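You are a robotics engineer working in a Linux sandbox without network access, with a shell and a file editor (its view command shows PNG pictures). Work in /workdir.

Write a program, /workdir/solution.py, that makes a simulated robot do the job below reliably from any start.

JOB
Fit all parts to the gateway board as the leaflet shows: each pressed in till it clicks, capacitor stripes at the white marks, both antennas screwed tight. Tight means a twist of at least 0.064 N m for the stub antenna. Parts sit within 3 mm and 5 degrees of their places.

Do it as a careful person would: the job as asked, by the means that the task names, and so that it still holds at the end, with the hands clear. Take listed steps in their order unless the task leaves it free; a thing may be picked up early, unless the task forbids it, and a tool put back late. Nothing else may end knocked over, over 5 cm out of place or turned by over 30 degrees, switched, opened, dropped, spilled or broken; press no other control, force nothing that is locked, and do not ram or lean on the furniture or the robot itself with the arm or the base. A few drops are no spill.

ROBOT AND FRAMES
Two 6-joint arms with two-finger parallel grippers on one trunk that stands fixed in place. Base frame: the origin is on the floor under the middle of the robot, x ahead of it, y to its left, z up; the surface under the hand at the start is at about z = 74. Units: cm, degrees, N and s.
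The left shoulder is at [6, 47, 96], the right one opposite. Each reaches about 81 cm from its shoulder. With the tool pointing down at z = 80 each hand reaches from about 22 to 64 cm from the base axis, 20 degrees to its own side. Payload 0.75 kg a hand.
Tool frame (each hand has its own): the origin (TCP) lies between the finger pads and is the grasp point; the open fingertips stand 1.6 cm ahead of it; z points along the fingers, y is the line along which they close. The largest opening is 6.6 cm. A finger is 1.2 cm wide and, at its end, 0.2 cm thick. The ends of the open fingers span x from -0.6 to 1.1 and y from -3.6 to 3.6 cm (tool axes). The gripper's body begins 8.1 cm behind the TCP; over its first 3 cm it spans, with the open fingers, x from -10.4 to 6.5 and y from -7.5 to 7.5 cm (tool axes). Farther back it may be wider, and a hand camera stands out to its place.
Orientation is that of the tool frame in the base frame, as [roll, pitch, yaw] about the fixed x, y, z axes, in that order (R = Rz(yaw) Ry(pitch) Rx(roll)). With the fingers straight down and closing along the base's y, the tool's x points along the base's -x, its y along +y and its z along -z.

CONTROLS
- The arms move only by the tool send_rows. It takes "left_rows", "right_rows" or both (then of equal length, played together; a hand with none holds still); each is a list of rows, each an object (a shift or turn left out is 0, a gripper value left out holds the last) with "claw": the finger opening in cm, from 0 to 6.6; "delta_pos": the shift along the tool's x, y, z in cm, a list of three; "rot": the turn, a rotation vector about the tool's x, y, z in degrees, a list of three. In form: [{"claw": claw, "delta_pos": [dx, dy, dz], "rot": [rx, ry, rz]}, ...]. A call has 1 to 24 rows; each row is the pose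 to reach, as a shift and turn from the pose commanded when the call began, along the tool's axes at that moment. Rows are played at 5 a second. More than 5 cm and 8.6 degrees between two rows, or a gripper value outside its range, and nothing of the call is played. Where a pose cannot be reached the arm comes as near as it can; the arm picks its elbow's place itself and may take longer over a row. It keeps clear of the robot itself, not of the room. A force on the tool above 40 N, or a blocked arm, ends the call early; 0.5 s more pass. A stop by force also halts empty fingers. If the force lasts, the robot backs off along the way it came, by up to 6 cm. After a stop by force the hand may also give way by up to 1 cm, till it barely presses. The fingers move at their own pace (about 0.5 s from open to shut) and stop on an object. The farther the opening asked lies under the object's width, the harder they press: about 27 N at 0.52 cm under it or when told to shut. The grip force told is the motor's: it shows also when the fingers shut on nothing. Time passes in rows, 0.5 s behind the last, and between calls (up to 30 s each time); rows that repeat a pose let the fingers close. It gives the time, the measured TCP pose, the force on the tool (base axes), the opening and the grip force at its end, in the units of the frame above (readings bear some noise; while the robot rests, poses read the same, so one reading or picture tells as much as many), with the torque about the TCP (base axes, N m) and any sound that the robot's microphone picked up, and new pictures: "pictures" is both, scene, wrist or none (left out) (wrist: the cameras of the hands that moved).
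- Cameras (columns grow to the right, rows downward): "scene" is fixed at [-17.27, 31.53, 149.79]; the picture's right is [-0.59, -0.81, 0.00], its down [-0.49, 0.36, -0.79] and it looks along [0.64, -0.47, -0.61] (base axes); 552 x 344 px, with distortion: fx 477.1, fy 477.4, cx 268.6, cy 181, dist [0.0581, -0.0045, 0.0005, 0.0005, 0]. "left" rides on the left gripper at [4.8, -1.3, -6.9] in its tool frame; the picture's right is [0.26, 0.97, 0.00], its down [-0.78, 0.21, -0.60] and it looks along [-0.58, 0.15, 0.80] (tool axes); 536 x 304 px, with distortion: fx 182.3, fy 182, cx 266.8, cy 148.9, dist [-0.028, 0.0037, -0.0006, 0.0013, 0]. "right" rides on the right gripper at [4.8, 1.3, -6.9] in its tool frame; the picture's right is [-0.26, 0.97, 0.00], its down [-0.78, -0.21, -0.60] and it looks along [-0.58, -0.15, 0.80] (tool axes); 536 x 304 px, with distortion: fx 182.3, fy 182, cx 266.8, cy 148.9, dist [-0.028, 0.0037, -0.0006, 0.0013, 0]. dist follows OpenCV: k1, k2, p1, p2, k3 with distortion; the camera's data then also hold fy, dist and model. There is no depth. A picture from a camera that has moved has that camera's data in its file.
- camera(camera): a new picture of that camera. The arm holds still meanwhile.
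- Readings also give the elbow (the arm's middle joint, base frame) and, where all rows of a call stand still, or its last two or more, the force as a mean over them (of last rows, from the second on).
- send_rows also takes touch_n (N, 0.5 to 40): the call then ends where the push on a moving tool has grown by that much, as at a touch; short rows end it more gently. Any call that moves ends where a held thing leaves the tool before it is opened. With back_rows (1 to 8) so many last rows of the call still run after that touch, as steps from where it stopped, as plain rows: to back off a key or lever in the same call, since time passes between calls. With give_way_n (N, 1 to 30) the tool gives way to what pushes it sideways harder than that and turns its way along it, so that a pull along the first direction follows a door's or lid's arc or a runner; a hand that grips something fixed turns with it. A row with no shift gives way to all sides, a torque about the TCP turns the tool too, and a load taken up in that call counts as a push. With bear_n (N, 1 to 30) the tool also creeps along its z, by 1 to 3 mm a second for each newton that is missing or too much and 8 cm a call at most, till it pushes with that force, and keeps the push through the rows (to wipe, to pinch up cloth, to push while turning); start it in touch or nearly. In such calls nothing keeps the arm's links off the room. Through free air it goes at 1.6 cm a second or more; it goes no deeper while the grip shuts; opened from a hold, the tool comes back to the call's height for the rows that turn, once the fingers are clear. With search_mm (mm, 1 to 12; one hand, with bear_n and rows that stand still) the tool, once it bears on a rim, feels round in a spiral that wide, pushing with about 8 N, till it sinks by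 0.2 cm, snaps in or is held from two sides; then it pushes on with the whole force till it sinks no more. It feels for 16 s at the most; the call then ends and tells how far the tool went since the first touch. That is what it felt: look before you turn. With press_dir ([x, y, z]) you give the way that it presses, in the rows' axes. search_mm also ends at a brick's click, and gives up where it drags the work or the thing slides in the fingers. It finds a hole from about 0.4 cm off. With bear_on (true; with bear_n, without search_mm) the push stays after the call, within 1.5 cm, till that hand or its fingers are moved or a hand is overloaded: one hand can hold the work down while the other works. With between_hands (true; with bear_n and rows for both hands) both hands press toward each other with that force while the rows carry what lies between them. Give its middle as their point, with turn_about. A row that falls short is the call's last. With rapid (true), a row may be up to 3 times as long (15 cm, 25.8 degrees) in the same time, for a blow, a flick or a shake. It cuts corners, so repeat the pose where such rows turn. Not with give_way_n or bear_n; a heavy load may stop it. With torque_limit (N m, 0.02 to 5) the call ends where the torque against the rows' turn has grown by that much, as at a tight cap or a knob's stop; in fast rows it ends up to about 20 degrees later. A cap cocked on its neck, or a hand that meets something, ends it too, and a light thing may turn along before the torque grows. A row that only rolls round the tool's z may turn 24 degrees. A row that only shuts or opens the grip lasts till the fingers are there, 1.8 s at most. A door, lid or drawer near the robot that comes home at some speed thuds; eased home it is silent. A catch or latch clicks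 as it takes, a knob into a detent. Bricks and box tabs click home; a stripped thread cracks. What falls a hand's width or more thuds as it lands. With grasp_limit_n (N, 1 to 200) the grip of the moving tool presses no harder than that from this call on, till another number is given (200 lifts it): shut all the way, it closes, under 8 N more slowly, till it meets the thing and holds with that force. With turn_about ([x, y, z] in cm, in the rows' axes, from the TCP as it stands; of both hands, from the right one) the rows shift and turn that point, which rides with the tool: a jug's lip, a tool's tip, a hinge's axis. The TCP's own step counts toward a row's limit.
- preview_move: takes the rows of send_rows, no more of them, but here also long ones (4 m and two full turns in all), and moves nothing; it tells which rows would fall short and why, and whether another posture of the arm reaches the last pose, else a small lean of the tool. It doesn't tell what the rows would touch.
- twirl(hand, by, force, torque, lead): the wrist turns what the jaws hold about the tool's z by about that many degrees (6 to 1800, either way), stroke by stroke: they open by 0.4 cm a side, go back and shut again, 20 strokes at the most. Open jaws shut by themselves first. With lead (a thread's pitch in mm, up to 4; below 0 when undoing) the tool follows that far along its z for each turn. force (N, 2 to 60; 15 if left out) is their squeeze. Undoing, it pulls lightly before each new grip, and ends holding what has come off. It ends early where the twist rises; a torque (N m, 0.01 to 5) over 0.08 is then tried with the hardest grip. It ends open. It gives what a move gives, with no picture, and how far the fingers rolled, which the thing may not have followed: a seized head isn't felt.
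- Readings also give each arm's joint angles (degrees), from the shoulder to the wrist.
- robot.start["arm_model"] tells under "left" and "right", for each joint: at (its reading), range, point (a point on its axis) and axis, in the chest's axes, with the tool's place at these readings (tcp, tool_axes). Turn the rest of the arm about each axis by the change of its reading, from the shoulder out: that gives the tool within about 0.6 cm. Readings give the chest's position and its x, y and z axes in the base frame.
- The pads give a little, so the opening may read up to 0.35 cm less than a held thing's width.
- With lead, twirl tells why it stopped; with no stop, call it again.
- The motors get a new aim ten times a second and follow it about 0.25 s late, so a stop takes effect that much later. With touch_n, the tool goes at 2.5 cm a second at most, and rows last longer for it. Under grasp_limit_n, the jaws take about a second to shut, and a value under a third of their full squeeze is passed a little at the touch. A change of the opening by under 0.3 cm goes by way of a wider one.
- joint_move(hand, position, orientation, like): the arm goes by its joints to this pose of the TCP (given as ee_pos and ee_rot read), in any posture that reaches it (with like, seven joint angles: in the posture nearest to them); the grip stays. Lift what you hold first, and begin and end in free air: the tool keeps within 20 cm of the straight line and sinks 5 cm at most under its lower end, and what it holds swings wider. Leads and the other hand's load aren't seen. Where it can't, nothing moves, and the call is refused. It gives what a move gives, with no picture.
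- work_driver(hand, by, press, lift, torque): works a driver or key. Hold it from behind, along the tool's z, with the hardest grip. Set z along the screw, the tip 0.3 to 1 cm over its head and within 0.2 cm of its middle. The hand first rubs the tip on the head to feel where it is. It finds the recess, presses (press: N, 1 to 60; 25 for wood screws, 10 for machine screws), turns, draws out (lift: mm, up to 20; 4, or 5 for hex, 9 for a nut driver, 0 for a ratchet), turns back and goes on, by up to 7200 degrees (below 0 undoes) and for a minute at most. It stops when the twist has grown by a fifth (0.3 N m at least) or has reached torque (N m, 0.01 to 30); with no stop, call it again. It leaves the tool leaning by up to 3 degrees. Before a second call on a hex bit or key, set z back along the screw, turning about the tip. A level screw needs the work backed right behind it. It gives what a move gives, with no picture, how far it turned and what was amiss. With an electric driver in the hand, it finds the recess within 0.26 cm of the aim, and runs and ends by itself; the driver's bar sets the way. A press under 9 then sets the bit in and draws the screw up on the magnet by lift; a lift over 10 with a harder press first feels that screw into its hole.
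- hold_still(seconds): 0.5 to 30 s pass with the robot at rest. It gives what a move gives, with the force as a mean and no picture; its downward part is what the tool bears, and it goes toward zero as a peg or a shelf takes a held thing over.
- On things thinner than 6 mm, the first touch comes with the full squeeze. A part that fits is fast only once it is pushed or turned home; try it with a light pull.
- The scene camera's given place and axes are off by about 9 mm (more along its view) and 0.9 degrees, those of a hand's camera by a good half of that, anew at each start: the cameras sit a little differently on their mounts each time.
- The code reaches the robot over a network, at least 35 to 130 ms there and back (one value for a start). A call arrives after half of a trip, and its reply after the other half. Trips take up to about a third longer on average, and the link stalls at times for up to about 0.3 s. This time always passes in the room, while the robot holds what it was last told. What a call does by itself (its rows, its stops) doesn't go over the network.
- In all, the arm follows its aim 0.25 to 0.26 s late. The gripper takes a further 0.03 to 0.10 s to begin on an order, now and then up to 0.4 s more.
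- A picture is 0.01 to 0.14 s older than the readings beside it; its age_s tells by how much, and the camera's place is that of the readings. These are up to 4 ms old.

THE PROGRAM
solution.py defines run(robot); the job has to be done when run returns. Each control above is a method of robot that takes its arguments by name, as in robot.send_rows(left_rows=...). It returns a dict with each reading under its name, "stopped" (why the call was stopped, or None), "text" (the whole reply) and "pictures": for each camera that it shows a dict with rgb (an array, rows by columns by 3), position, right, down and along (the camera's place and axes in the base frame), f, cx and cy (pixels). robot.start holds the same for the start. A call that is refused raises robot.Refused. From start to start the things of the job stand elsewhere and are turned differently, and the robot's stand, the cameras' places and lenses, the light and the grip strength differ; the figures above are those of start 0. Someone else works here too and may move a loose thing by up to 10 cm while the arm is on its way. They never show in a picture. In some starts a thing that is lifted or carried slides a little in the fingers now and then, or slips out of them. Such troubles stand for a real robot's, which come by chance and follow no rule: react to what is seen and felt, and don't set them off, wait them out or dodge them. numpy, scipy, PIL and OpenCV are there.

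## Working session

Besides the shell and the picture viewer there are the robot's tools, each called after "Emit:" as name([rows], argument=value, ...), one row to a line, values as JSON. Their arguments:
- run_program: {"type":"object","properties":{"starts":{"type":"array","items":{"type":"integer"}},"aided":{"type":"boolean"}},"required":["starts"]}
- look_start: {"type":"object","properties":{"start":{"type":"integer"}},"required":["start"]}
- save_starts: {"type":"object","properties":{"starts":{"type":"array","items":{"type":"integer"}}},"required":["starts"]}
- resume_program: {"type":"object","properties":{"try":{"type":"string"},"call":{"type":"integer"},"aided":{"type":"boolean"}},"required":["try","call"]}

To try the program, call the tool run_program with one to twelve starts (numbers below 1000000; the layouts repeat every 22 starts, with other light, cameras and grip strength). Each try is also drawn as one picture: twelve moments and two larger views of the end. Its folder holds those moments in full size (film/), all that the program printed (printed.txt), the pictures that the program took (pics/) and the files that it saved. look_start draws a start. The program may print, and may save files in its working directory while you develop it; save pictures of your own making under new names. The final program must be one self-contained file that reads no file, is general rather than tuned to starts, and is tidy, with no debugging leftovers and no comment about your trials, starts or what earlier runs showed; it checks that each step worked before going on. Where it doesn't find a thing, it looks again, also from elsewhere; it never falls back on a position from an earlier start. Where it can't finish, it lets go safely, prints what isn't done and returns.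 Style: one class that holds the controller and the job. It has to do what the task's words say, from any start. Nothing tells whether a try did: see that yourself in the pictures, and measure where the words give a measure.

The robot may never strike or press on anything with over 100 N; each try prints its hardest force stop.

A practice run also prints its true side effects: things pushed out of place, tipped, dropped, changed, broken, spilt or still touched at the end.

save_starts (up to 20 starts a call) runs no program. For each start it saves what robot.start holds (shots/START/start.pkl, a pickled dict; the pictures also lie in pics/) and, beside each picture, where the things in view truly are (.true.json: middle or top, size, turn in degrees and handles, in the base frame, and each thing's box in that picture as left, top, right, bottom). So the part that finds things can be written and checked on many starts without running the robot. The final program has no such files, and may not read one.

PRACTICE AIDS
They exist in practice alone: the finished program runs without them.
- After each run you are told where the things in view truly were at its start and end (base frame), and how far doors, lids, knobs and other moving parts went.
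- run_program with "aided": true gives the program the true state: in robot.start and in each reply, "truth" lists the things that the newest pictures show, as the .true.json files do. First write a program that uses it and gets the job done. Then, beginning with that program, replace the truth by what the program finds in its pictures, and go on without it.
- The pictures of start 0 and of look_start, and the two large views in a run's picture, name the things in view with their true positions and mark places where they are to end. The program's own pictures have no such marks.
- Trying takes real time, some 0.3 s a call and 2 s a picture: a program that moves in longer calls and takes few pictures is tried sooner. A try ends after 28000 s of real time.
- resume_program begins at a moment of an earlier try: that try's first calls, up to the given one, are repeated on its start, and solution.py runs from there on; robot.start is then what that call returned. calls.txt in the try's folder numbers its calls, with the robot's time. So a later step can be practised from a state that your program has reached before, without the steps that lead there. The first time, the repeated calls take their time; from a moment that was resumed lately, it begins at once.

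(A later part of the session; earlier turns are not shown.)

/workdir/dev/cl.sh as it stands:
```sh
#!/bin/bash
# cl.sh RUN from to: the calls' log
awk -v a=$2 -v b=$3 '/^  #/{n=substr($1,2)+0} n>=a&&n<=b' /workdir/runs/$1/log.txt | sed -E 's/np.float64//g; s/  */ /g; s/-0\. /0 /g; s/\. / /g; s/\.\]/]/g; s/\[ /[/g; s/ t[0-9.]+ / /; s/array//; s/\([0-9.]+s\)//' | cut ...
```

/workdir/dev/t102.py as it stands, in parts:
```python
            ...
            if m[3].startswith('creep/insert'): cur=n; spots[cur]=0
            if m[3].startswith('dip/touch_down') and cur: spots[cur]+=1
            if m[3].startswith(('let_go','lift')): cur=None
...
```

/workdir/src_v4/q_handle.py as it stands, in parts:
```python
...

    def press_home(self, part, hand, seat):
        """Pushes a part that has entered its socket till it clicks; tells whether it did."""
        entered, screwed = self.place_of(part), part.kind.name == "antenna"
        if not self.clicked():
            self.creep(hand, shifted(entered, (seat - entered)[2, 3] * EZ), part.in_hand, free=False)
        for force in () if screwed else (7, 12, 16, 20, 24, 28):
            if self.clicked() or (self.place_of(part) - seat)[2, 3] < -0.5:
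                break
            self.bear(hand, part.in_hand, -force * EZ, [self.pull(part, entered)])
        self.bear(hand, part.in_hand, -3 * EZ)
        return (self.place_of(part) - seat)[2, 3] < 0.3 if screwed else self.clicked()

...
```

View /workdir/v/a.png

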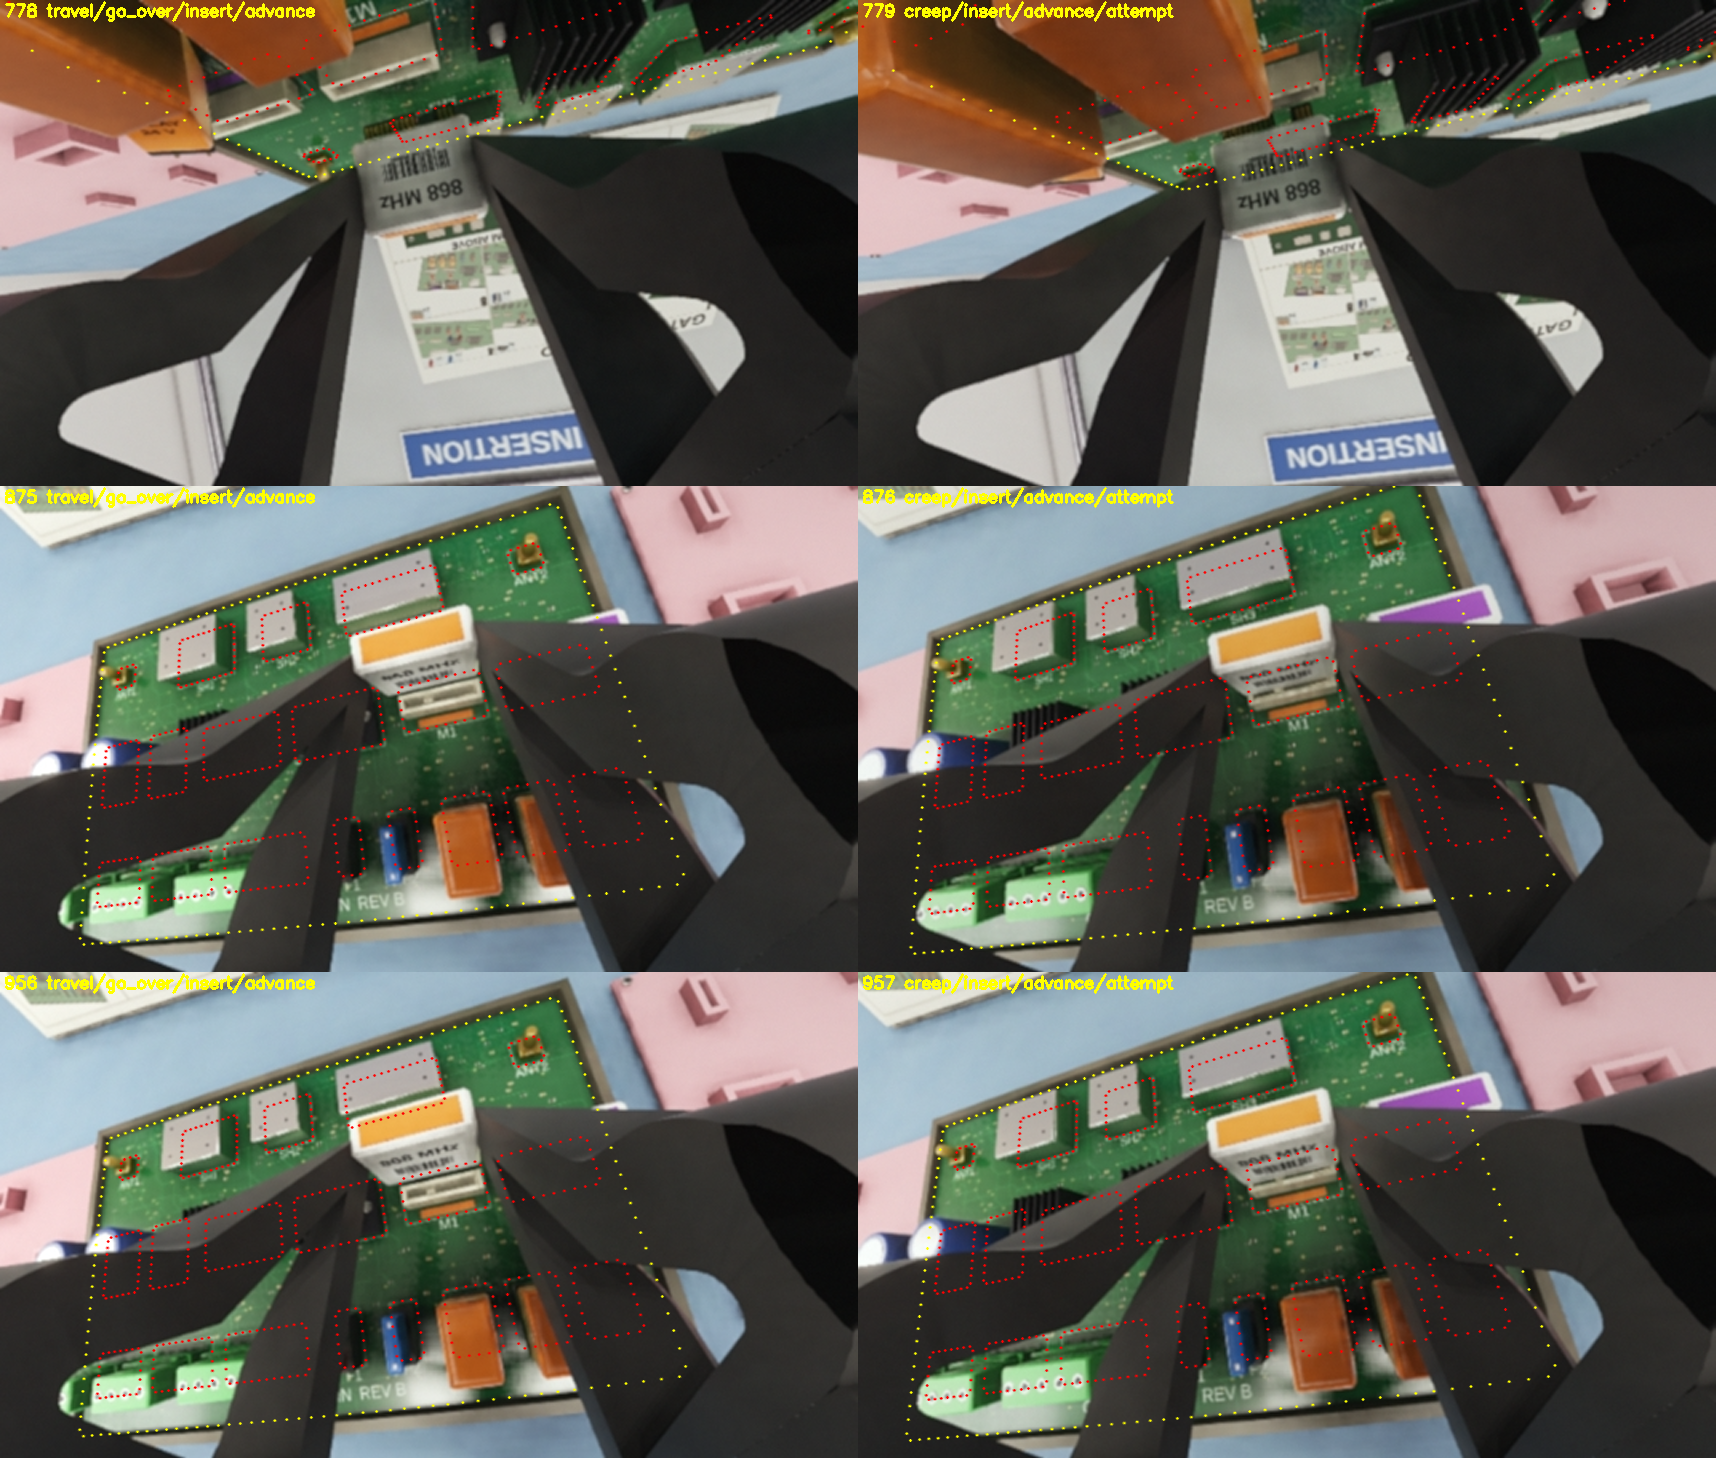

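```bash
cd /workdir/dev; f() { ./cl.sh $1 $2 $3 140 | grep -v "line_up\|hop\|^REFIT 1 \[0 0 0 0 0\|^CHECK\|^SIGHT" | sed 's/stops so far.*//; s/ r\* / /; s/feel_in//; s/press_home/ph/; s/touch_down//; s/ 2[0-9]\.[0-9] *$//' ; }; f 026_start1 876 909;  f 026_start10 749 783; f 026_start10 982 1030
```

```text
 #876 creep/insert [-0.1 -6.83 1.14] rv [0.1 0.5 -0.4] F [-4 -3 4] w 3.27
 #881 dip/ [0.03 -6.74 0.85] rv [-0.4 0.1 0.2] F [-6 -3 10] w 3.27
 #882 bear/ [0.03 -6.74 0.85] rv [-0.7 0 0.1] F [0 0 6] w 3.27
 #883 bear/ [0.01 -6.75 0.84] rv [-0.6 -0.1 -0.2] F [1 0 15] w 3.27
 #884 bear/ [-0.01 -6.74 0.81] rv [-0.6 -0.2 -0.3] F [-2 -2 22] w 3.27
 #889 dip/ [-0.06 -6.84 0.83] rv [-0.7 0.2 -0.9] F [-8 -3 12] w 3.27
 #890 bear/ [-0.03 -6.84 0.83] rv [-0.8 0.1 -0.9] F [1 0 10] w 3.27
 #891 bear/ [-0.16 -6.86 0.79] rv [-1.1 0.2 -1.3] F [-2 -1 12] w 3.27
 #892 bear/ [-0.25 -6.87 0.74] rv [-1.2 0.1 -1.2] F [0 1 20] w 3.27
 #899 dip/ [-0.11 -6.79 0.63] rv [-0.7 0.4 -0.4] F [-2 -1 6] w 3.27
 #900 bear/ [-0.11 -6.86 0.51] rv [-0.9 0.3 -0.6] F [4 -2 6] w 3.27
FEEL_IN orange radio card True off [-0.06 -0.07 0.34 -0.79 0.3 -0.57] depth 0.70 
 #901 creep/ph [-0.02 -6.85 0.18] rv [-0.8 0.1 -0.8] F [-6 -2 7] w 3.27
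 #902 bear/ph [0.02 -6.84 0.14] rv [-0.8 -0.1 -0.7] F [0 0 12] w 3.27
 #903 bear/ph [-0.01 -6.85 0.14] rv [-0.9 0 -0.6] F [1 -1 17] w 3.27
 #904 bear/ph [-0.02 -6.87 0.13] rv [-0.8 0 -0.7] F [0 -2 20] w 3.27
 #905 bear/ph [-0.01 -6.86 0.13] rv [-0.8 0 -0.5] F [-1 -1 24] w 3.27
 #906 bear/ph [-0.01 -6.86 0.11] rv [-0.9 0 -0.3] F [-1 0 28] w 3.27
 #907 bear/ph [-0.1 -6.87 -0.02] rv [-1.1 0.2 -0.1] F [-1 -1 32] w 3.31
 #908 bear/ph [-0.07 -6.86 0.01] rv [-1.1 0.1 0 ] F [1 0 7] w 3.31
PRESS_HOME orange radio card False off [-0.02 -0.06 -0.16 -1.05 0.12 0.03] 
 #909 rest/stands_in [0.02 -6.75 0.04] rv [-1.1 0 0.2] F [-1 -1 0] w 3.31
STANDS_IN True 
 #749 travel/go_over [-4.39 11.82 7.57] rv [-47.4 -8 84.5] F [9 7 -4] w 3.32
 #750 travel/go_over [0.07 -10.9 1.91] rv [0.4 0.2 0.5] F [-7 -1 4] w 3.32
 #751 creep/insert [0.11 -11.25 1.2 ] rv [-0.2 0.2 0.5] F [-4 0 5] w 3.32
 #753 dip/ [0.09 -11.29 0.92] rv [0.1 0.3 0 ] F [-9 -4 11] w 3.32
 #754 bear/ [0.07 -11.26 0.64] rv [-0.1 0.6 0.3] F [5 -1 0] w 3.32
 #755 bear/ [-0.06 -11.31 0.25] rv [-0.3 1 0.6] F [6 1 7] w 3.32
FEEL_IN purple radio card True off [-0.06 0.06 0.05 -0.31 0.98 0.56] depth 0.70 
 #756 creep/ph [-0.03 -11.3 0.28] rv [-0.2 1 0.5] F [-4 -2 -1] w 3.32
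 #757 bear/ph [-0.03 -11.17 0.25] rv [-0.3 1 1 ] F [6 0 7] w 3.32
 #758 bear/ph [-0.02 -11.19 0.21] rv [-0.3 0.8 0.8] F [2 -2 11] w 3.32
 #759 bear/ph [-0.03 -11.23 0.15] rv [-0.5 0.7 1 ] F [2 0 17] w 3.32
 #760 bear/ph [-0.02 -11.24 0.11] rv [-0.6 0.6 1 ] F [2 -1 19] w 3.32
 #761 bear/ph [-0.12 -11.23 -0.01] rv [-0.6 0.8 1 ] F [1 -2 24] w 3.31
 #762 bear/ph [-0.18 -11.24 -0.06] rv [-0.3 0.9 0.7] F [4 -2 29] w 3.29
 #763 bear/ph [-0.17 -11.23 0.02] rv [-0.3 0.5 0.7] F [2 0 8] w 3.29
PRESS_HOME purple radio card False off [-0.17 0.15 -0.18 -0.28 0.49 0.7 ] 
 #764 rest/stands_in [-0.13 -11.11 0.1 ] rv [-0.2 0.4 1 ] F [2 1 -2] w 3.29
STANDS_IN False 
 #765 lift/insert [0.03 -10.87 2.19] rv [0.2 0.1 1.2] F [8 1 -8] w 3.29
 #766 creep/insert [0.09 -11.26 1.24] rv [0.1 -0.3 -0.2] F [-4 -3 5] w 3.29
 #770 dip/ [-0.13 -11.26 0.5 ] rv [-0.5 0.3 -0.3] F [-7 -3 4] w 3.29
 #771 bear/ [-0.25 -11.3 0.19] rv [-0.9 0.6 0.2] F [3 0 4] w 3.29
 #772 bear/ [-0.23 -11.35 0.07] rv [-0.8 0.2 0.2] F [1 0 10] w 3.29
 #773 bear/ [-0.16 -11.34 0.04] rv [-0.5 -0.3 0.2] F [2 0 18] w 3.29
FEEL_IN purple radio card True off [-0.16 0.03 -0.16 -0.55 -0.31 0.17] depth 0.70 
 #774 creep/ph [-0.16 -11.23 0.21] rv [-0.7 -0.3 0.3] F [0 -1 -7] w 3.29
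 #775 bear/ph [-0.19 -11.18 0.14] rv [-0.8 -0.7 0 ] F [2 0 11] w 3.29
 #776 bear/ph [-0.2 -11.2 0.11] rv [-0.7 -0.7 -0.4] F [2 -1 15] w 3.29
 #777 bear/ph [-0.2 -11.23 0.1 ] rv [-0.6 -0.9 -0.9] F [1 -2 18] w 3.29
 #778 bear/ph [-0.17 -11.22 0.06] rv [-0.2 -1.1 -1.3] F [2 0 26] w 3.29
 #779 bear/ph [-0.19 -11.23 0.04] rv [0 -1 -1.6] F [4 -1 24] w 3.29
 #780 bear/ph [-0.19 -11.23 0.02] rv [0.3 -1.1 -1.9] F [8 1 30] w 3.29
 #781 bear/ph [-0.09 -11.21 0.06] rv [0.4 -1.5 -1.7] F [-2 -1 9] w 3.29
PRESS_HOME purple radio card False off [-0.09 0.16 -0.14 0.35 -1.5 -1.71] 
 #782 rest/stands_in [-0.03 -11.07 0.14] rv [0.5 -1.6 -1.4] F [-2 -1 0] w 3.29
STANDS_IN False 
 #783 lift/insert [0.12 -10.86 2.14] rv [0.9 -1.8 -1.2] F [7 2 -7] w 3.29
TROUBLE the purple radio card does not go into M2
 #982 creep/insert [-0.02 -6.79 1.29] rv [0.1 0.6 -0.1] F [-4 -2 2] w 3.28
 #984 dip/ [0.08 -6.8 1.11] rv [-0.3 0.2 0.2] F [-6 -2 10] w 3.28
 #985 bear/ [0.08 -6.79 1.11] rv [-0.6 0.1 0.2] F [2 0 8] w 3.28
 #986 bear/ [-0.05 -6.8 1.08] rv [-1.1 0.2 0.2] F [-1 1 13] w 3.28
 #987 bear/ [-0.16 -6.83 1 ] rv [-1.2 0.2 0.2] F [3 0 19] w 3.28
 #994 dip/ [-0.1 -6.82 1.06] rv [-0.7 0 -0.4] F [-5 -4 4] w 3.28
 #995 bear/ [-0.07 -6.8 1.04] rv [-1.1 -0.3 -0.3] F [2 1 7] w 3.28
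 #996 bear/ [-0.08 -6.79 1.01] rv [-1.3 -0.6 -0.1] F [3 2 12] w 3.28
 #997 bear/ [-0.21 -6.82 0.93] rv [-1.9 -0.7 0 ] F [0 -1 16] w 3.28
 #1001 dip/ [-0.06 -6.91 0.87] rv [-1.1 -1.2 -0.8] F [-2 -2 7] w 3.28
 #1002 bear/ [-0.03 -6.93 0.7 ] rv [-1.1 -1.5 -0.8] F [6 3 3] w 3.28
 #1003 bear/ [-0.09 -7.07 0.31] rv [-1.5 -1.4 -0.7] F [3 -1 7] w 3.28
FEEL_IN orange radio card True off [-0.03 -0.24 0.17 -1.42 -1.43 -0.63] depth 0.70 
 #1004 creep/ph [-0.01 -7.06 0.32] rv [-1.3 -1.8 -0.8] F [-4 -1 7] w 3.28
 #1005 bear/ph [-0.01 -7.06 0.28] rv [-1.6 -1.8 -0.8] F [1 0 11] w 3.28
 #1006 bear/ph [-0.03 -7.07 0.26] rv [-2 -1.8 -0.5] F [-2 -3 17] w 3.28
 #1007 bear/ph [-0.03 -7.06 0.24] rv [-2 -1.8 -0.5] F [1 0 22] w 3.28
 #1008 bear/ph [-0.03 -7.06 0.23] rv [-2.2 -2 -0.5] F [3 0 25] w 3.28
 #1009 bear/ph [-0.06 -7.04 0.17] rv [-2.3 -1.9 -0.4] F [2 0 26] w 3.28
 #1010 bear/ph [-0.52 -7.09 -0.24] rv [-3.2 -1.2 0.3] F [2 -1 30] w 3.28
 #1011 bear/ph [-0.55 -7.09 -0.16] rv [-3.5 -1.4 0.4] F [-2 -2 7] w 3.28
PRESS_HOME orange radio card False off [-0.49 -0.26 -0.29 -3.48 -1.36 0.52] 
 #1012 rest/stands_in [-0.54 -7.09 -0.1 ] rv [-3.6 -1.5 0.2] F [0 -2 1] w 3.28
STANDS_IN False 
 #1013 lift/insert [-0.59 -6.83 1.86] rv [-3.5 -1.5 0.1] F [6 3 -9] w 3.28
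 #1014 creep/insert [0.01 -6.79 1.29] rv [0 0.1 0.1] F [-7 -2 5] w 3.28
 #1016 dip/ [-0.2 -6.84 0.48] rv [-0.2 0.8 0.4] F [-3 -1 4] w 3.28
 #1017 bear/ [-0.49 -6.96 0 ] rv [-0.4 1.2 0.5] F [2 2 4] w 3.28
 #1018 bear/ [-0.55 -6.97 -0.14] rv [-0.8 0.8 0.9] F [2 0 12] w 3.28
 #1019 bear/ [-0.54 -6.98 -0.22] rv [-0.9 0.3 1.1] F [2 -1 18] w 3.28
 #1026 dip/ [-0.11 -6.76 0.44] rv [-0.1 1 0 ] F [-1 0 4] w 3.28
 #1027 bear/ [-0.46 -6.95 -0.08] rv [-0.4 1.6 -0.1] F [2 0 4] w 3.28
 #1028 bear/ [-0.48 -6.99 -0.15] rv [-0.4 1.3 -0.1] F [1 1 11] w 3.28
 #1029 bear/ [-0.5 -6.98 -0.19] rv [-0.6 1 0.1] F [0 1 18] w 3.28
```

```bash
cd /workdir/src; sed -n 1,330p d_fit.py
```

```text
# ---------------------------------------------------------------- finding the parts in pictures

def tones(rgb):
    """Warmth, tint and lightness of colours."""
    return np.log(rgb + 25) @ np.array([[70, 0, -70], [41, -82, 41], [33, 33, 33]]).T - (0, 0, 400)


def colour_table():
    """For each colour, in steps of four, how likely each material is."""
    tone = tones(4 * np.mgrid[0:64, 0:64, 0:64].reshape(3, -1).T + 1.5)
    odds = np.zeros((len(tone), len(PLAIN)), np.float32)
    for material, middle, (a, b, c, d, e, f) in COLOURS:
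        far = np.square((tone - middle) @ np.linalg.inv([[a, b, d], [0, c, e], [0, 0, f]])).sum(1)
        odds[:, MATERIALS.index(material)] += (1 + far / 8) ** -5.5 / (a * c * f)
    odds[:, :2] *= np.clip(np.exp((tone[:, 2:] - 55) / 15), 0.1, 4)
    return (odds / (odds.sum(1, keepdims=True) + 1e-30)).reshape(64, 64, 64, -1).astype(np.float16)


COLOUR_TABLE = colour_table()
SHARP = 12
CLEAR_STRIPE = 0.35
FAMILIES = (("orange", "red"), ("blue", "navy"), ("green",), ("white",), ("black",))


def materials_in(rgb):
    index = np.clip(rgb / 4, 0, 63).astype(np.uint8)
    return COLOUR_TABLE[index[..., 0], index[..., 1], index[..., 2]].astype(np.float32)


def covered_by(view, parts, margin):
    """Which pixels these parts cover, widened by a margin in cm."""
    mask = np.zeros(view.rgb.shape[:2], np.uint8)
    for part in parts:
        local = apply(inverse(view.camera) @ part.place, part.kind.hull.vertices)
        if local[:, 2].min() > 1 and (np.abs(local[:, :2]).max(1) < 2 * local[:, 2]).all():
            rim = cv2.convexHull(project(view.lens, local).round().astype(np.int32))
            cv2.fillConvexPoly(mask, rim, 1)
            cv2.polylines(mask, [rim], True, 1, 1 + int(2 * margin * view.lens[0] / local[:, 2].mean()))
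    return mask > 0


def blobs_in(view, parts, scenery, floor):
    """Areas in the parts' colours that neither the scenery nor the known parts explain."""
    chances = materials_in(view.rgb * view.gains)
    free = (view.finger_distance > 4) & ~covered_by(view, parts, 0.3)
    eye, found = view.camera[:3, 3], []
    for colours in FAMILIES:
        numbers = [PLAIN.index(colour) for colour in colours]
        mask = (chances[..., numbers].sum(2) > 0.6) & free & (scenery >> numbers[0] & 1 == 0)
        count, labels, stats, centres = cv2.connectedComponentsWithStats(
            cv2.morphologyEx(mask.astype(np.uint8), cv2.MORPH_OPEN, np.ones((3, 3))))
        for label in range(1, count):
            line = sight_lines(view.lens, centres[label])[0]
            ray = view.camera[:3, :3] @ unit(line)
            distance = (floor + 1.2 - eye[2]) / min(ray[2], -0.01)
            area = stats[label, 4] * (distance / view.lens[0]) ** 2 / np.linalg.norm(line) ** 3
            if 0 < distance < 48 and slant(ray) < 80 and 0.5 < area < 60:
                mine = cv2.GaussianBlur((labels == label).astype(np.float32), (0, 0), view.lens[0] / distance)
                ray = view.camera[:3, :3] @ unit(sight_lines(view.lens, cv2.minMaxLoc(mine)[3])[0])
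                found.append(Record(colours=colours, eye=eye, ray=ray, point=eye + distance * ray, area=area, view=view,
                                    worth=stats[label, 4] / distance))
    return found


def patch_of(view, middle, radius, others=(), screens=(), doubts=PLAIN):
    """The piece of a view round a point, with each pixel's evidence for each material; None if it is out of sight."""
    local = apply(inverse(view.camera), middle)
    if local[2] < 2 or np.abs(local[:2]).max() > 2 * local[2]:
        return None
    half = 1.1 * radius * view.lens[0] * np.linalg.norm(local) / local[2] ** 2 + 4
    u0, v0 = np.maximum(project(view.lens, local) - half, 0).astype(int)
    u1, v1 = np.maximum(project(view.lens, local) + half, 0).astype(int)
    rgb = view.rgb[v0:v1, u0:u1].astype(np.float32) * view.gains
    if min(rgb.shape[:2]) < 10:
        return None
    lens, scale = (*view.lens[:2], view.lens[2] - u0, view.lens[3] - v0, *view.lens[4:]), view.lens[0] / np.linalg.norm(local)
    v, u = np.mgrid[0:rgb.shape[0], 0:rgb.shape[1]]
    rays = sight_lines(lens, np.stack([u, v], -1)).reshape(*u.shape, 3)
    free = (view.finger_distance > 1.5)[v0:v1, u0:u1] & ~covered_by(view, others, 0.05)[v0:v1, u0:u1]
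    free &= nearest_entry(screens, view.camera[:3, 3], rays @ view.camera[:3, :3].T) > local[2] - 1
    free[[0, -1]], free[:, [0, -1]] = False, False
    chances, tone = materials_in(rgb), tones(rgb).astype(np.float32)
    doubtful = chances * ((view.scenery[v0:v1, u0:u1, None] >> np.arange(len(PLAIN))) & np.isin(PLAIN, doubts))
    evidence = ((chances - doubtful) @ EVIDENCE + doubtful @ np.where(EVIDENCE > 0, 0, 2 * EVIDENCE).clip(-1)).astype(np.float32)
    around = cv2.medianBlur(np.clip(tone[..., 2] + 40, 0, 255).astype(np.uint8), 2 * int(0.35 * scale) + 3) - 40.0
    for material, (sign, weight) in SPOTS.items():
        spots = cv2.GaussianBlur(np.maximum(sign * (tone[..., 2] - around), 0), (0, 0), 0.06 * scale)
        evidence[..., MATERIALS.index(material)] += weight * np.clip(spots / 6 - 0.5, -1, 1)
    return Record(view=view, window=np.s_[v0:v1, u0:u1], rgb=rgb, tones=tone, lens=lens, camera=view.camera, free=free,
                  evidence=evidence * free[..., None], blurred={}, rays=rays, scale=scale)


def softened(patch, kind, blur):
    """A patch's evidence for a part's materials, one below the other, blurred; details are widened first."""
    if (blur, kind.name) not in patch.blurred:
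        layers = []
        for material in kind.samples.palette:
            layer, width = patch.evidence[..., material], 2 * int(0.7 * blur * patch.scale) + 1
            if MATERIALS[material] != kind.colour:
                layer = cv2.dilate(layer, np.ones((width, width)))
            layers.append(cv2.GaussianBlur(layer, (0, 0), max(blur * patch.scale, 0.5)) * patch.free)
        patch.blurred[blur, kind.name] = np.concatenate(layers)
    return patch.blurred[blur, kind.name]


def rough_scores(kind, places, patches, blur):
    """How well the colours bear out each pose of a part, in square cm; the evidence is blurred by that many cm."""
    total, samples = 0, kind.samples
    for patch in patches:
        rows = patch.rgb.shape[0]
        local = (inverse(patch.camera) @ places).astype(np.float32)
        pixels = project(patch.lens, apply(local, samples.points))
        pixels[..., 1] = np.clip(pixels[..., 1], 0, rows - 1) + rows * samples.layers
        eyes = inverse(local)[:, :3, 3] - kind.height / 2 * EZ
        facing = np.maximum(unit(eyes) @ samples.normals.T, 0) * samples.seen[(eyes @ DIRECTIONS.T).argmax(1)]
        size = (patch.lens[0] / patch.scale) ** 2 / (eyes ** 2).sum(1)
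        total = total + size * (facing * sample(softened(patch, kind, blur), pixels)).sum(1)
    return total


def drawn(kind, place, patch):
    """The material that each pixel of a patch shows if the part lies there; -1 beside the part."""
    eye = inverse(place) @ patch.camera
    rays = patch.rays @ eye[:3, :3].T
    inside = np.isfinite(entry(kind.hull, eye[:3, 3], rays))
    picture = np.full(inside.shape, -1)
    picture[inside] = kind.materials[first_piece(kind.pieces, eye[:3, 3], rays[inside])[0]]
    return picture


def fine_score(kind, place, patches):
    """The evidence for a pose from pixels and edges, and the area of the part in sight (square cm)."""
    score = most = 0
    for patch in patches:
        picture = drawn(kind, place, patch)
        edges = find_edges(kind, place, patch, 1.5)
        score += 0.06 * (edges.weights * (edges.strength * np.exp(-edges.errors ** 2) - 0.3)).sum()
        score += np.take_along_axis(patch.evidence, picture[..., None], 2).sum() / patch.scale ** 2
        most += ((picture >= 0) & (picture != MATERIALS.index("mirror")) & patch.free).sum() / patch.scale ** 2
    return score, most


def middle_of(kind, place):
    return apply(place, kind.height / 2 * EZ)


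def moved(kind, places, steps):
    """Poses of a part nudged about its middle."""
    return nudged(places @ pose(kind.height / 2 * EZ), steps) @ pose(-kind.height / 2 * EZ)


def find_edges(kind, place, patch, reach):
    """Where the part's visible edges lie in a patch: points, their normals in the picture and the offsets found."""
    edges, eye = kind.edges, inverse(place) @ patch.camera
    facing = (unit(eye[:3, 3] - edges.points)[:, None] * edges.normals).sum(-1)
    rim = facing.prod(1) < 0
    crease = (facing.min(1) > 0.25) & (edges.normals.prod(1).sum(1) < 0.5) & (reach < 3)
    keep = np.nonzero(rim | crease)[0]
    keep = keep[first_piece(kind.pieces, eye[:3, 3], edges.points[keep] - eye[:3, 3])[1] > 0.997]
    local = inverse(eye)
    pixels, normals = line_normals(patch.lens, apply(local, edges.points[keep]), edges.directions[keep] @ local[:3, :3].T)
    beside = pixels + np.array([-1.2, 1.2])[:, None, None] * normals
    rays = sight_lines(patch.lens, np.r_[beside.reshape(-1, 2), [[0, 0]]])[:-1] @ eye[:3, :3].T
    first, second = kind.materials[first_piece(kind.pieces, eye[:3, 3], rays)[0]].reshape(2, -1)
    offsets = np.arange(-reach, reach + 0.01, 0.5)

    def rise(image, gap):
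        return across(image, pixels, normals, offsets + gap) - across(image, pixels, normals, offsets - gap)

    change, rows = rise(patch.evidence, 1.25), np.arange(len(keep))
    agreement = change[rows, :, second] - change[rows, :, first]
    sharpness = np.linalg.norm(rise(patch.tones, 0.75), axis=-1) - np.linalg.norm(rise(patch.tones, 2.25), axis=-1) / 3
    response = np.sqrt(np.maximum(sharpness, 0) / SHARP) * (0.6 + 0.4 * np.clip(agreement, -1, 1))
    errors, strength = peak(response + (reach >= 3) * agreement / 2, offsets)
    free = sample(patch.free.astype(np.float32), pixels + np.array([-2.0, 2.0])[:, None, None] * normals).min(0) > 0.99
    clear = free & ((first != second) | crease[keep])
    return Record(points=apply(place, edges.points[keep][clear]), normals=normals[clear], errors=errors[clear],
                  weights=np.where(first != second, 1, 0.5)[clear], strength=np.minimum(strength, 1)[clear])


def fit_edges(kind, place, patches, prior=None, reaches=(4, 3, 2, 1.5, 1.5)):
    """Refines a part's pose by its edges; the prior tells how well the pose is known beforehand."""
    prior = np.diag(1 / np.square([0.5] * 3 + [10] * 3)) if prior is None else prior
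    start, lift = place, pose(kind.height / 2 * EZ)
    for reach in reaches:
        slopes, errors = [], []
        for patch in patches:
            edges = find_edges(kind, place, patch, reach)
            trust = edges.weights * edges.strength * (edges.strength > 0.25)
            along = pixel_slopes(patch.lens, patch.camera, edges.points, edges.normals)
            slopes.append(step_slopes(along, edges.points, middle_of(kind, place)) * trust[:, None])
            errors.append(edges.errors * trust)
        step = robust_step(np.concatenate(slopes), np.concatenate(errors), 0.15 + reach / 7, 4 * prior,
                           difference(place @ lift, start @ lift))[0]
        place = moved(kind, place, step)
    return place


def edge_support(kind, place, patches):
    """The share of a part's edges that the patches show where this pose has them."""
    found = [find_edges(kind, place, patch, 1.5) for patch in patches]
    return (sum((edges.weights * edges.strength * np.exp(-edges.errors ** 2 / 2)).sum() for edges in found)
            / (sum(edges.weights.sum() for edges in found) + 1))


def belies(kind, place, patch, proof=0.3):
    """Whether a patch shows neither the colours nor the edges of a part at this pose; glare can wash out the colours."""
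    score, most = fine_score(kind, place, [patch])
    if most < 0.4 * kind.area or score > -0.15 * most:
        return False
    place = fit_edges(kind, place, [patch], np.diag(1 / np.square([0.12, 0.12, 0.08, 1, 1, 2])), reaches=(3, 2))
    score, most = fine_score(kind, place, [patch])
    return score < (proof - 2 * edge_support(kind, place, [patch])) * most


# Per round of the search: blur, shift and turn of the trials, trials for each pose, poses kept.
SEARCH_ROUNDS = ((0.3, 0.45, 5, 3, 40), (0.3, 0.22, 8, 8, 20), (0.3, 0.13, 6, 12, 10), (0.12, 0.1, 4, 20, 6),
                 (0.06, 0.06, 2.5, 25, 3))


def distinct(kind, places):
    """The poses that differ clearly from all before them."""
    turned = (places[:, None, :3, :3] @ kind.symmetry).reshape(len(places), -1, 9)
    alike = (turned @ places[:, :3, :3].reshape(-1, 9).T).max(1) > 1 + 2 * np.cos(np.radians(14))
    middles = apply(places, [kind.height / 2 * EZ])[:, 0]
    alike &= np.linalg.norm(middles[:, None] - middles, axis=-1) < 0.6
    return places[~np.tril(alike, -1).any(1)]


def sunk(kind, places, ground):
    """How deep each pose puts a part into the table or into one of the ground's bodies."""
    corners = apply(places, kind.hull.vertices[::1 + len(kind.hull.vertices) // 24])
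    depth = TABLE_HEIGHT - corners[..., 2]
    for body in ground:
        depth = np.maximum(depth, -(corners @ body.normals.T + body.heights).max(-1))
    return np.maximum(depth.max(-1) - 0.12, 0)


def search_part(kind, blob, site, patches, rng):
    """The poses on a blob's line of sight that the colours bear out best: flat on the floor, and leaning."""
    def on_ray(heights):
        return blob.eye + np.multiply.outer((site.floor + heights - blob.eye[2]) / blob.ray[2], blob.ray)

    spins = pose(rotation=about(EZ, np.arange(0, 360 / len(kind.symmetry[:2]), 15)))[:, None]
    middles = on_ray(apply(kind.rests, [kind.bulk[0].vertices.mean(0)])[:, 0, 2])
    flat = (pose(middles * [1, 1, 0] + site.floor * EZ) @ spins @ kind.rests).reshape(-1, 4, 4)
    leaning = pose(on_ray(rng.uniform(0.3, 2.2, 250)), Rotation.random(250, random_state=rng).as_matrix())
    found = []
    for places, freedom in ((flat, [1, 1, 0, 0, 0, 1]), (leaning @ pose(-kind.height / 2 * EZ), 1)):
        if found and not site.may_lean:
            return found[0], []
        if found:
            tipped = rng.normal(0, [0.2] * 3 + [15] * 3, (16, len(found[0]), 6))
            places = np.r_[places, moved(kind, found[0], tipped).reshape(-1, 4, 4)]
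        for blur, shift, swing, tries, kept in SEARCH_ROUNDS:
            steps = rng.standard_t(3, (max(tries, 200 // len(places)), len(places), 6)) * np.repeat([shift, swing], 3) * freedom
            trials = np.r_[[places], moved(kind, places, steps)]
            scores = (rough_scores(kind, trials.reshape(-1, 4, 4), patches, blur).reshape(trials.shape[:2])
                      - 4 * sunk(kind, trials, site.ground))
            best = np.argsort(-scores.max(0))[:3 * kept]
            places = distinct(kind, trials[scores.argmax(0)[best], best])[:kept]
        found.append(places)
    return found


def greyness(place, patches, spots, normals):
    """For each row of spots on a capacitor, how far all but one lack the sleeve's blue (0 to 1), and how well it is seen."""
    total, weight = 0, 1e-6
    for patch in patches:
        local = inverse(patch.camera) @ place
        pixels = project(patch.lens, apply(local, spots))
        free, rgb = sample(patch.free.astype(np.float32), pixels) > 0.99, sample(patch.rgb, pixels)
        eye, fingers = patch.camera[:3, 3], fingers_at(patch.view.tool, patch.view.width)
        before_fingers = nearest_entry(fingers, eye, apply(place, spots) - eye) > 1
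        free |= before_fingers & (sample(patch.view.finger_distance[patch.window], pixels) < 2)
        blue = np.sort(np.where(free, (rgb[..., 2] - rgb[..., 0]) / (rgb[..., 2] + 8), 0))[:, -2]
        facing = (unit(inverse(local)[:3, 3] - spots.mean(1)) * normals).sum(1)
        trust = np.clip(2.5 * (facing - 0.15), 0, 1) * (free.mean(1) > 0.6)
        total, weight = total + trust * np.clip((0.42 - blue) / 0.22, 0, 1), weight + trust
    return np.array([total, weight])


def capacitor_aligned(place, patches):
    """A capacitor's pose, turned so that its bare top and its stripe lie where it is not blue, and how clearly the stripe shows."""
    angles = np.arange(0, 360, 3)
    outward = about(EZ, angles) @ -EX
    radii = outward[:, None] * np.linspace(0, 1, 6)[:, None]
    ends = [place, place @ pose(4.17 * EZ, about(EX, 180))]
    bare = [greyness(end, patches, 0.4 * radii + 3.57 * EZ, EZ).mean(1) @ (1, -0.3) for end in ends]
    place = ends[int(bare[1] > bare[0] + 0.05)]
    grey, seen = (greyness(place, patches, 0.78 * outward[:, None] + 0.28 * radii + 3.57 * EZ, EZ) + [[0.03], [0.1]]
                  + 0.7 * greyness(place, patches, 1.07 * outward[:, None] + np.outer(np.linspace(1, 3.2, 6), EZ), outward))
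    apart = np.abs(wrapped(angles[:, None] - angles))
    scores = np.where(apart < 24, 1 / 15, np.where(apart < 42, -0.5 / 12, 0)) @ (grey / seen)
    pins = np.zeros(len(angles))
    for patch in patches:
        local = inverse(patch.camera) @ place
        if unit(inverse(local)[:3, 3])[2] < 0.35:
            pixels = project(patch.lens, apply(local, 0.5 * outward[:, None] + np.outer([0.05, 0.15, 0.25, 0.35], EZ)))
            pins += sample(cv2.GaussianBlur(patch.evidence[..., MATERIALS.index("pin")], (0, 0), 0.8), pixels).mean(1)
    best = np.argmax(scores + 0.06 * (pins + np.roll(pins, len(angles) // 2)))
    return place @ pose(rotation=about(EZ, angles[best])), scores[best]


def wire_holes_seen(kind, place, patches):
    """For a plug, the number of patches that show its wire holes where this pose has them, less those that show a blank face."""
    holes, total = np.array([piece.vertices.mean(0) for piece in kind.pieces if piece.material == "hole"]), 0
    for patch in patches if len(holes) else ():
        local = inverse(patch.camera) @ place
        dark, light = (project(patch.lens, apply(local, (row + np.linspace(-0.25, 0.25, 5)[:, None, None] * EZ).reshape(-1, 3)))
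                       for row in (holes, (holes[1:] + holes[:-1]) / 2))
        if sample(patch.free.astype(np.float32), dark).mean() > 0.7 and patch.scale > 8:
            levels = [np.log(sample(patch.rgb[..., 1], row) + 8).reshape(5, -1).mean(1) for row in (light, dark)]
            facing = -unit(inverse(local)[:3, 3] - holes.mean(0))[0]
            total += np.clip(facing / 0.15 - 1, 0, 1) * np.clip((levels[0] - levels[1]).max() / 0.15 - 1, -1, 1)
    return total


def telling_faces(kind, place):
    """The directions, of a part's top and its front, that tell it from its twins and cannot be seen from above."""
    faces = [place[:3, 2]] + [-place[:3, 0]] * ("plug" in kind.name or "card" in kind.name)
    return [face for face in faces if abs(face[2]) < 0.7]


def twins_of(kind, place):
    """Kinds and poses that look much like this one."""
    turns = [np.eye(3), *about(np.eye(3), [180] * 3)]
    if kind.name in ("relay", "3-way plug") or "card" in kind.name:
```

```bash
cd /workdir/src; sed -n 330,438p d_fit.py; grep -A1 "^def " a_geo.py | grep -v "^--" | paste - - | cut -c1-190
```

```text
    if kind.name in ("relay", "3-way plug") or "card" in kind.name:
        axis = EY if kind.name == "relay" else EX
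        turns += [quarter @ t for quarter in about(axis, [90]) for t in turns]
    lift = pose((kind.height / 2 if "plug" in kind.name else kind.bulk[0].vertices[:, 2].mean()) * EZ)
    alike = [other for other in MODELS if other is kind or "card" in other.name and "card" in kind.name]
    return [(other, place @ lift @ pose(rotation=t) @ inverse(lift)) for other in alike for t in turns]


def coarse_rays(view):
    """The sight lines of every fourth pixel of every fourth row."""
    v, u = np.mgrid[0:view.rgb.shape[0]:4, 0:view.rgb.shape[1]:4]
    return (sight_lines(view.lens, np.stack([u, v], -1) + 1.5) @ view.camera[:3, :3].T).reshape(*u.shape, 3)


def meets(view, rays, bodies, place):
    return np.isfinite(nearest_entry([(body, place) for body in bodies], view.camera[:3, 3], rays))


def material_bits(view, regions):
    """For each pixel, a bit for each material that is named with one of the coarse regions there."""
    bits = np.zeros(view.rgb.shape[:2], np.uint16)
    for where, materials in regions:
        wide = cv2.resize(cv2.dilate(where.astype(np.uint8), np.ones((3, 3))), bits.shape[::-1])
        bits |= wide * np.uint16(sum(1 << MATERIALS.index(material) for material in materials))
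    return bits


def scenery_of(view, station, leaflet):
    """For each pixel, the materials that the fixed things there can look like."""
    rays, eye = coarse_rays(view), view.camera[:3, 3]
    depth = (TABLE_HEIGHT - eye[2]) / np.minimum(rays[..., 2], -1e-3)
    away = (np.abs(apply(inverse(station), eye + rays * depth[..., None])[..., :2] - (9.5, 0)) > (37, 64)).any(-1)
    away |= nearest_entry([(PLINTH, np.eye(4)), (LEAFLET, leaflet), (LEAFLET_MARGIN, leaflet)], eye, rays) < depth
    trays = meets(view, rays, TRAYS, station)
    in_sight = trays & (view.finger_distance[::4, ::4] > 5)
    white = materials_in(view.rgb[::4, ::4] * view.gains)[..., PLAIN.index("white")]
    washed_out = white[in_sight].sum() > 0.2 * in_sight.sum()
    light, board = tones(view.rgb * view.gains)[..., 2], meets(view, rays, [BOARD], station)
    bare = board & (view.finger_distance[::4, ::4] > 5)
    dull = light < (np.median(light[::4, ::4][bare]) + 30 if bare.any() else np.inf)
    return material_bits(view, [(board, ["green"])]) * dull | material_bits(view, [
        (away, PLAIN[2:]), (trays & washed_out, ["white"]), (meets(view, rays, [HEADERS], station), ["green"]),
        (meets(view, rays, CARRIER, station), ["black", "white", "gold"])])


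def board_scenery(view, station):
    """The same in more detail for a search on the board, beside which nothing counts."""
    rays = coarse_rays(view)
    dark = meets(view, rays, FIXTURES + CHIPS, station) | ~meets(view, rays, [BOARD], station)
    return view.scenery & 1 << MATERIALS.index("green") | material_bits(view, [
        (~meets(view, rays, [BOARD_SPACE], station), PLAIN), (dark, ["black"])])


def laid(kind, place, floor):
    """The nearest pose in which a part rests flat on the floor."""
    ups = kind.rests[:, 2, :3] @ place[:3, :3].T
    up = ups[ups[:, 2].argmax()]
    if kind.name == "capacitor" and abs(place[2, 2]) < 0.7:
        up = unit(EZ - place[2, 2] * place[:3, 2])
    elif kind.name == "capacitor" and place[2, 2] > 0:
        up = place[:3, 2]
    place = moved(kind, place, np.r_[0, 0, 0, unit(np.cross(up, EZ)) * slant(-up)])
    return shifted(place, (floor - apply(place, kind.hull.vertices)[:, 2].min()) * EZ)


def free_to_roll(prior, place):
    """The prior for a pose, eased for turns about the part's own axis."""
    off_axis = np.eye(6) - np.outer(np.r_[0, 0, 0, place[:3, 2]], np.r_[0, 0, 0, place[:3, 2]])
    return off_axis @ prior @ off_axis + (np.eye(6) - off_axis) / 60


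def resting_prior(kind, place):
    """How well the pose of a part that rests flat is known beforehand."""
    prior = np.diag(1 / np.square([0.5, 0.5, 0.07, 0.5, 0.5, 10]))
    return free_to_roll(prior, place) if kind.name == "capacitor" else prior


def polish(kind, place, patches, floor=None):
    """The best of a pose and its look-alikes once their edges are fitted; flat on the floor if one is given."""
    def refined(other, spot, reaches):
        return fit_edges(other, spot, patches, None if floor is None else resting_prior(other, spot), reaches)

    twins = twins_of(kind, refined(kind, place, (4, 3, 2)))
    if kind.name == "capacitor":
        twins = [(kind, capacitor_aligned(spot, patches)[0]) for _, spot in twins[:2]]
    if floor is not None:
        twins = [(other, laid(other, spot, floor)) for other, spot in twins]
    twins.sort(key=lambda twin: -rough_scores(twin[0], twin[1][None], patches, 0)[0])
    end_for_end = [twin for twin in twins[3:] if twin[1][:3, 2] @ twins[0][1][:3, 2] < -0.7]
    face_about = [twin for twin in twins[3:] if twin[0] is twins[0][0] and len(kind.symmetry) == 1
                  and twin[1][:3, 2] @ twins[0][1][:3, 2] > 0.7]
    fits = []
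    for other, spot in twins[:3] + end_for_end[:1] + face_about[:1]:
        spot = refined(other, spot, (3, 2, 1.5))
        score, most = fine_score(other, spot, patches)
        score += 1.5 * wire_holes_seen(other, spot, patches)
        fits.append(Record(kind=other, place=spot, score=score, most=most, flat=floor is not None))
    return max(fits, key=lambda fit: fit.score)


def recognise(kinds, blob, site, patches, rng):
    """The kind of part and the pose that best explain a blob; site tells what it may rest on."""
    starts = ([], [])
    for kind in kinds:
        for group, places in zip(starts, search_part(kind, blob, site, patches, rng)):
            group += [(rough_scores(kind, place[None], patches, 0)[0], kind, place) for place in places]
    fits = [polish(kind, place, patches, floor) for group, floor, count in zip(starts, (site.floor, None), (2, 1))
            for _, kind, place in sorted(group, key=lambda start: -start[0])[:count + (len(kinds) > 1)]]
    return max(fits, key=lambda fit: fit.score - fit.most * (0.15 + 0.04 * (not fit.flat) + sunk(fit.kind, fit.place, site.ground)))
def turn(vector):	    """Rotation matrices of rotation vectors in degrees."""
def about(axis, degrees):	    return turn(np.asarray(degrees, float)[..., None] * axis)
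def turn_vector(matrix):	    return Rotation.from_matrix(matrix.reshape(-1, 3, 3)).as_rotvec(degrees=True).reshape(matrix.shape[:-1])
def angle_of(matrix):	    return np.degrees(np.arccos(np.clip((np.trace(matrix, axis1=-2, axis2=-1) - 1) / 2, -1, 1)))
def unit(v):	    return v / np.maximum(np.linalg.norm(v, axis=-1, keepdims=True), 1e-9)
def slant(directions):	    """By how many degrees directions lean from straight down."""
def pose(position=(0, 0, 0), rotation=np.eye(3)):	    """Homogeneous transforms; the leading axes of the arguments broadcast."""
def inverse(t):	    back = np.swapaxes(t[..., :3, :3], -1, -2)
def apply(t, points):	    return np.asarray(points, float) @ np.swapaxes(t[..., :3, :3], -1, -2) + (
def nudged(t, step):	    """The pose shifted by step[:3] and turned about its own origin by step[3:], in the outer axes."""
def shifted(t, shift):	    return pose(t[..., :3, 3] + shift, t[..., :3, :3])
def difference(a, b):	    """The step that nudges pose b onto pose a."""
def along_lines(lines, spacing):	    """Points spread over line segments, and the segments' directions there."""
def best_of(score, spread, rounds, count, rng):	    """Cross-entropy search about zero for the parameters with the highest score."""
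def least_errors(errors, x, rounds=6):	    """Gauss-Newton fit; errors takes a stack of parameter sets, and large errors count less in later rounds."""
def project(lens, points):	    """Pixels of points given in the camera's frame."""
def sight_lines(lens, pixels):	    """Directions in the camera's frame that these pixels look along."""
def lens_of(picture):	    return (picture["f"], picture.get("fy", picture["f"]), picture["cx"], picture["cy"],
def sample(image, pixels):	    """The image's values at fractional pixels."""
def in_picture(image, pixels, margin=3):	    return ((pixels > margin) & (pixels < np.array(image.shape[1::-1]) - 1 - margin)).all(-1)
def line_normals(lens, points, directions):	    """Pixels of points on lines (camera frame) and the lines' normals in the picture."""
def peak(response, offsets):	    """Where each row of the response is highest, to a fraction of a step, and how high."""
def across(image, pixels, normals, offsets):	    return sample(image, pixels[:, None] + offsets[:, None] * normals[:, None])
def find_steps(image, pixels, normals, reach):	    """Offsets along the normals of the strongest rise of a one-channel image, and its size."""
```

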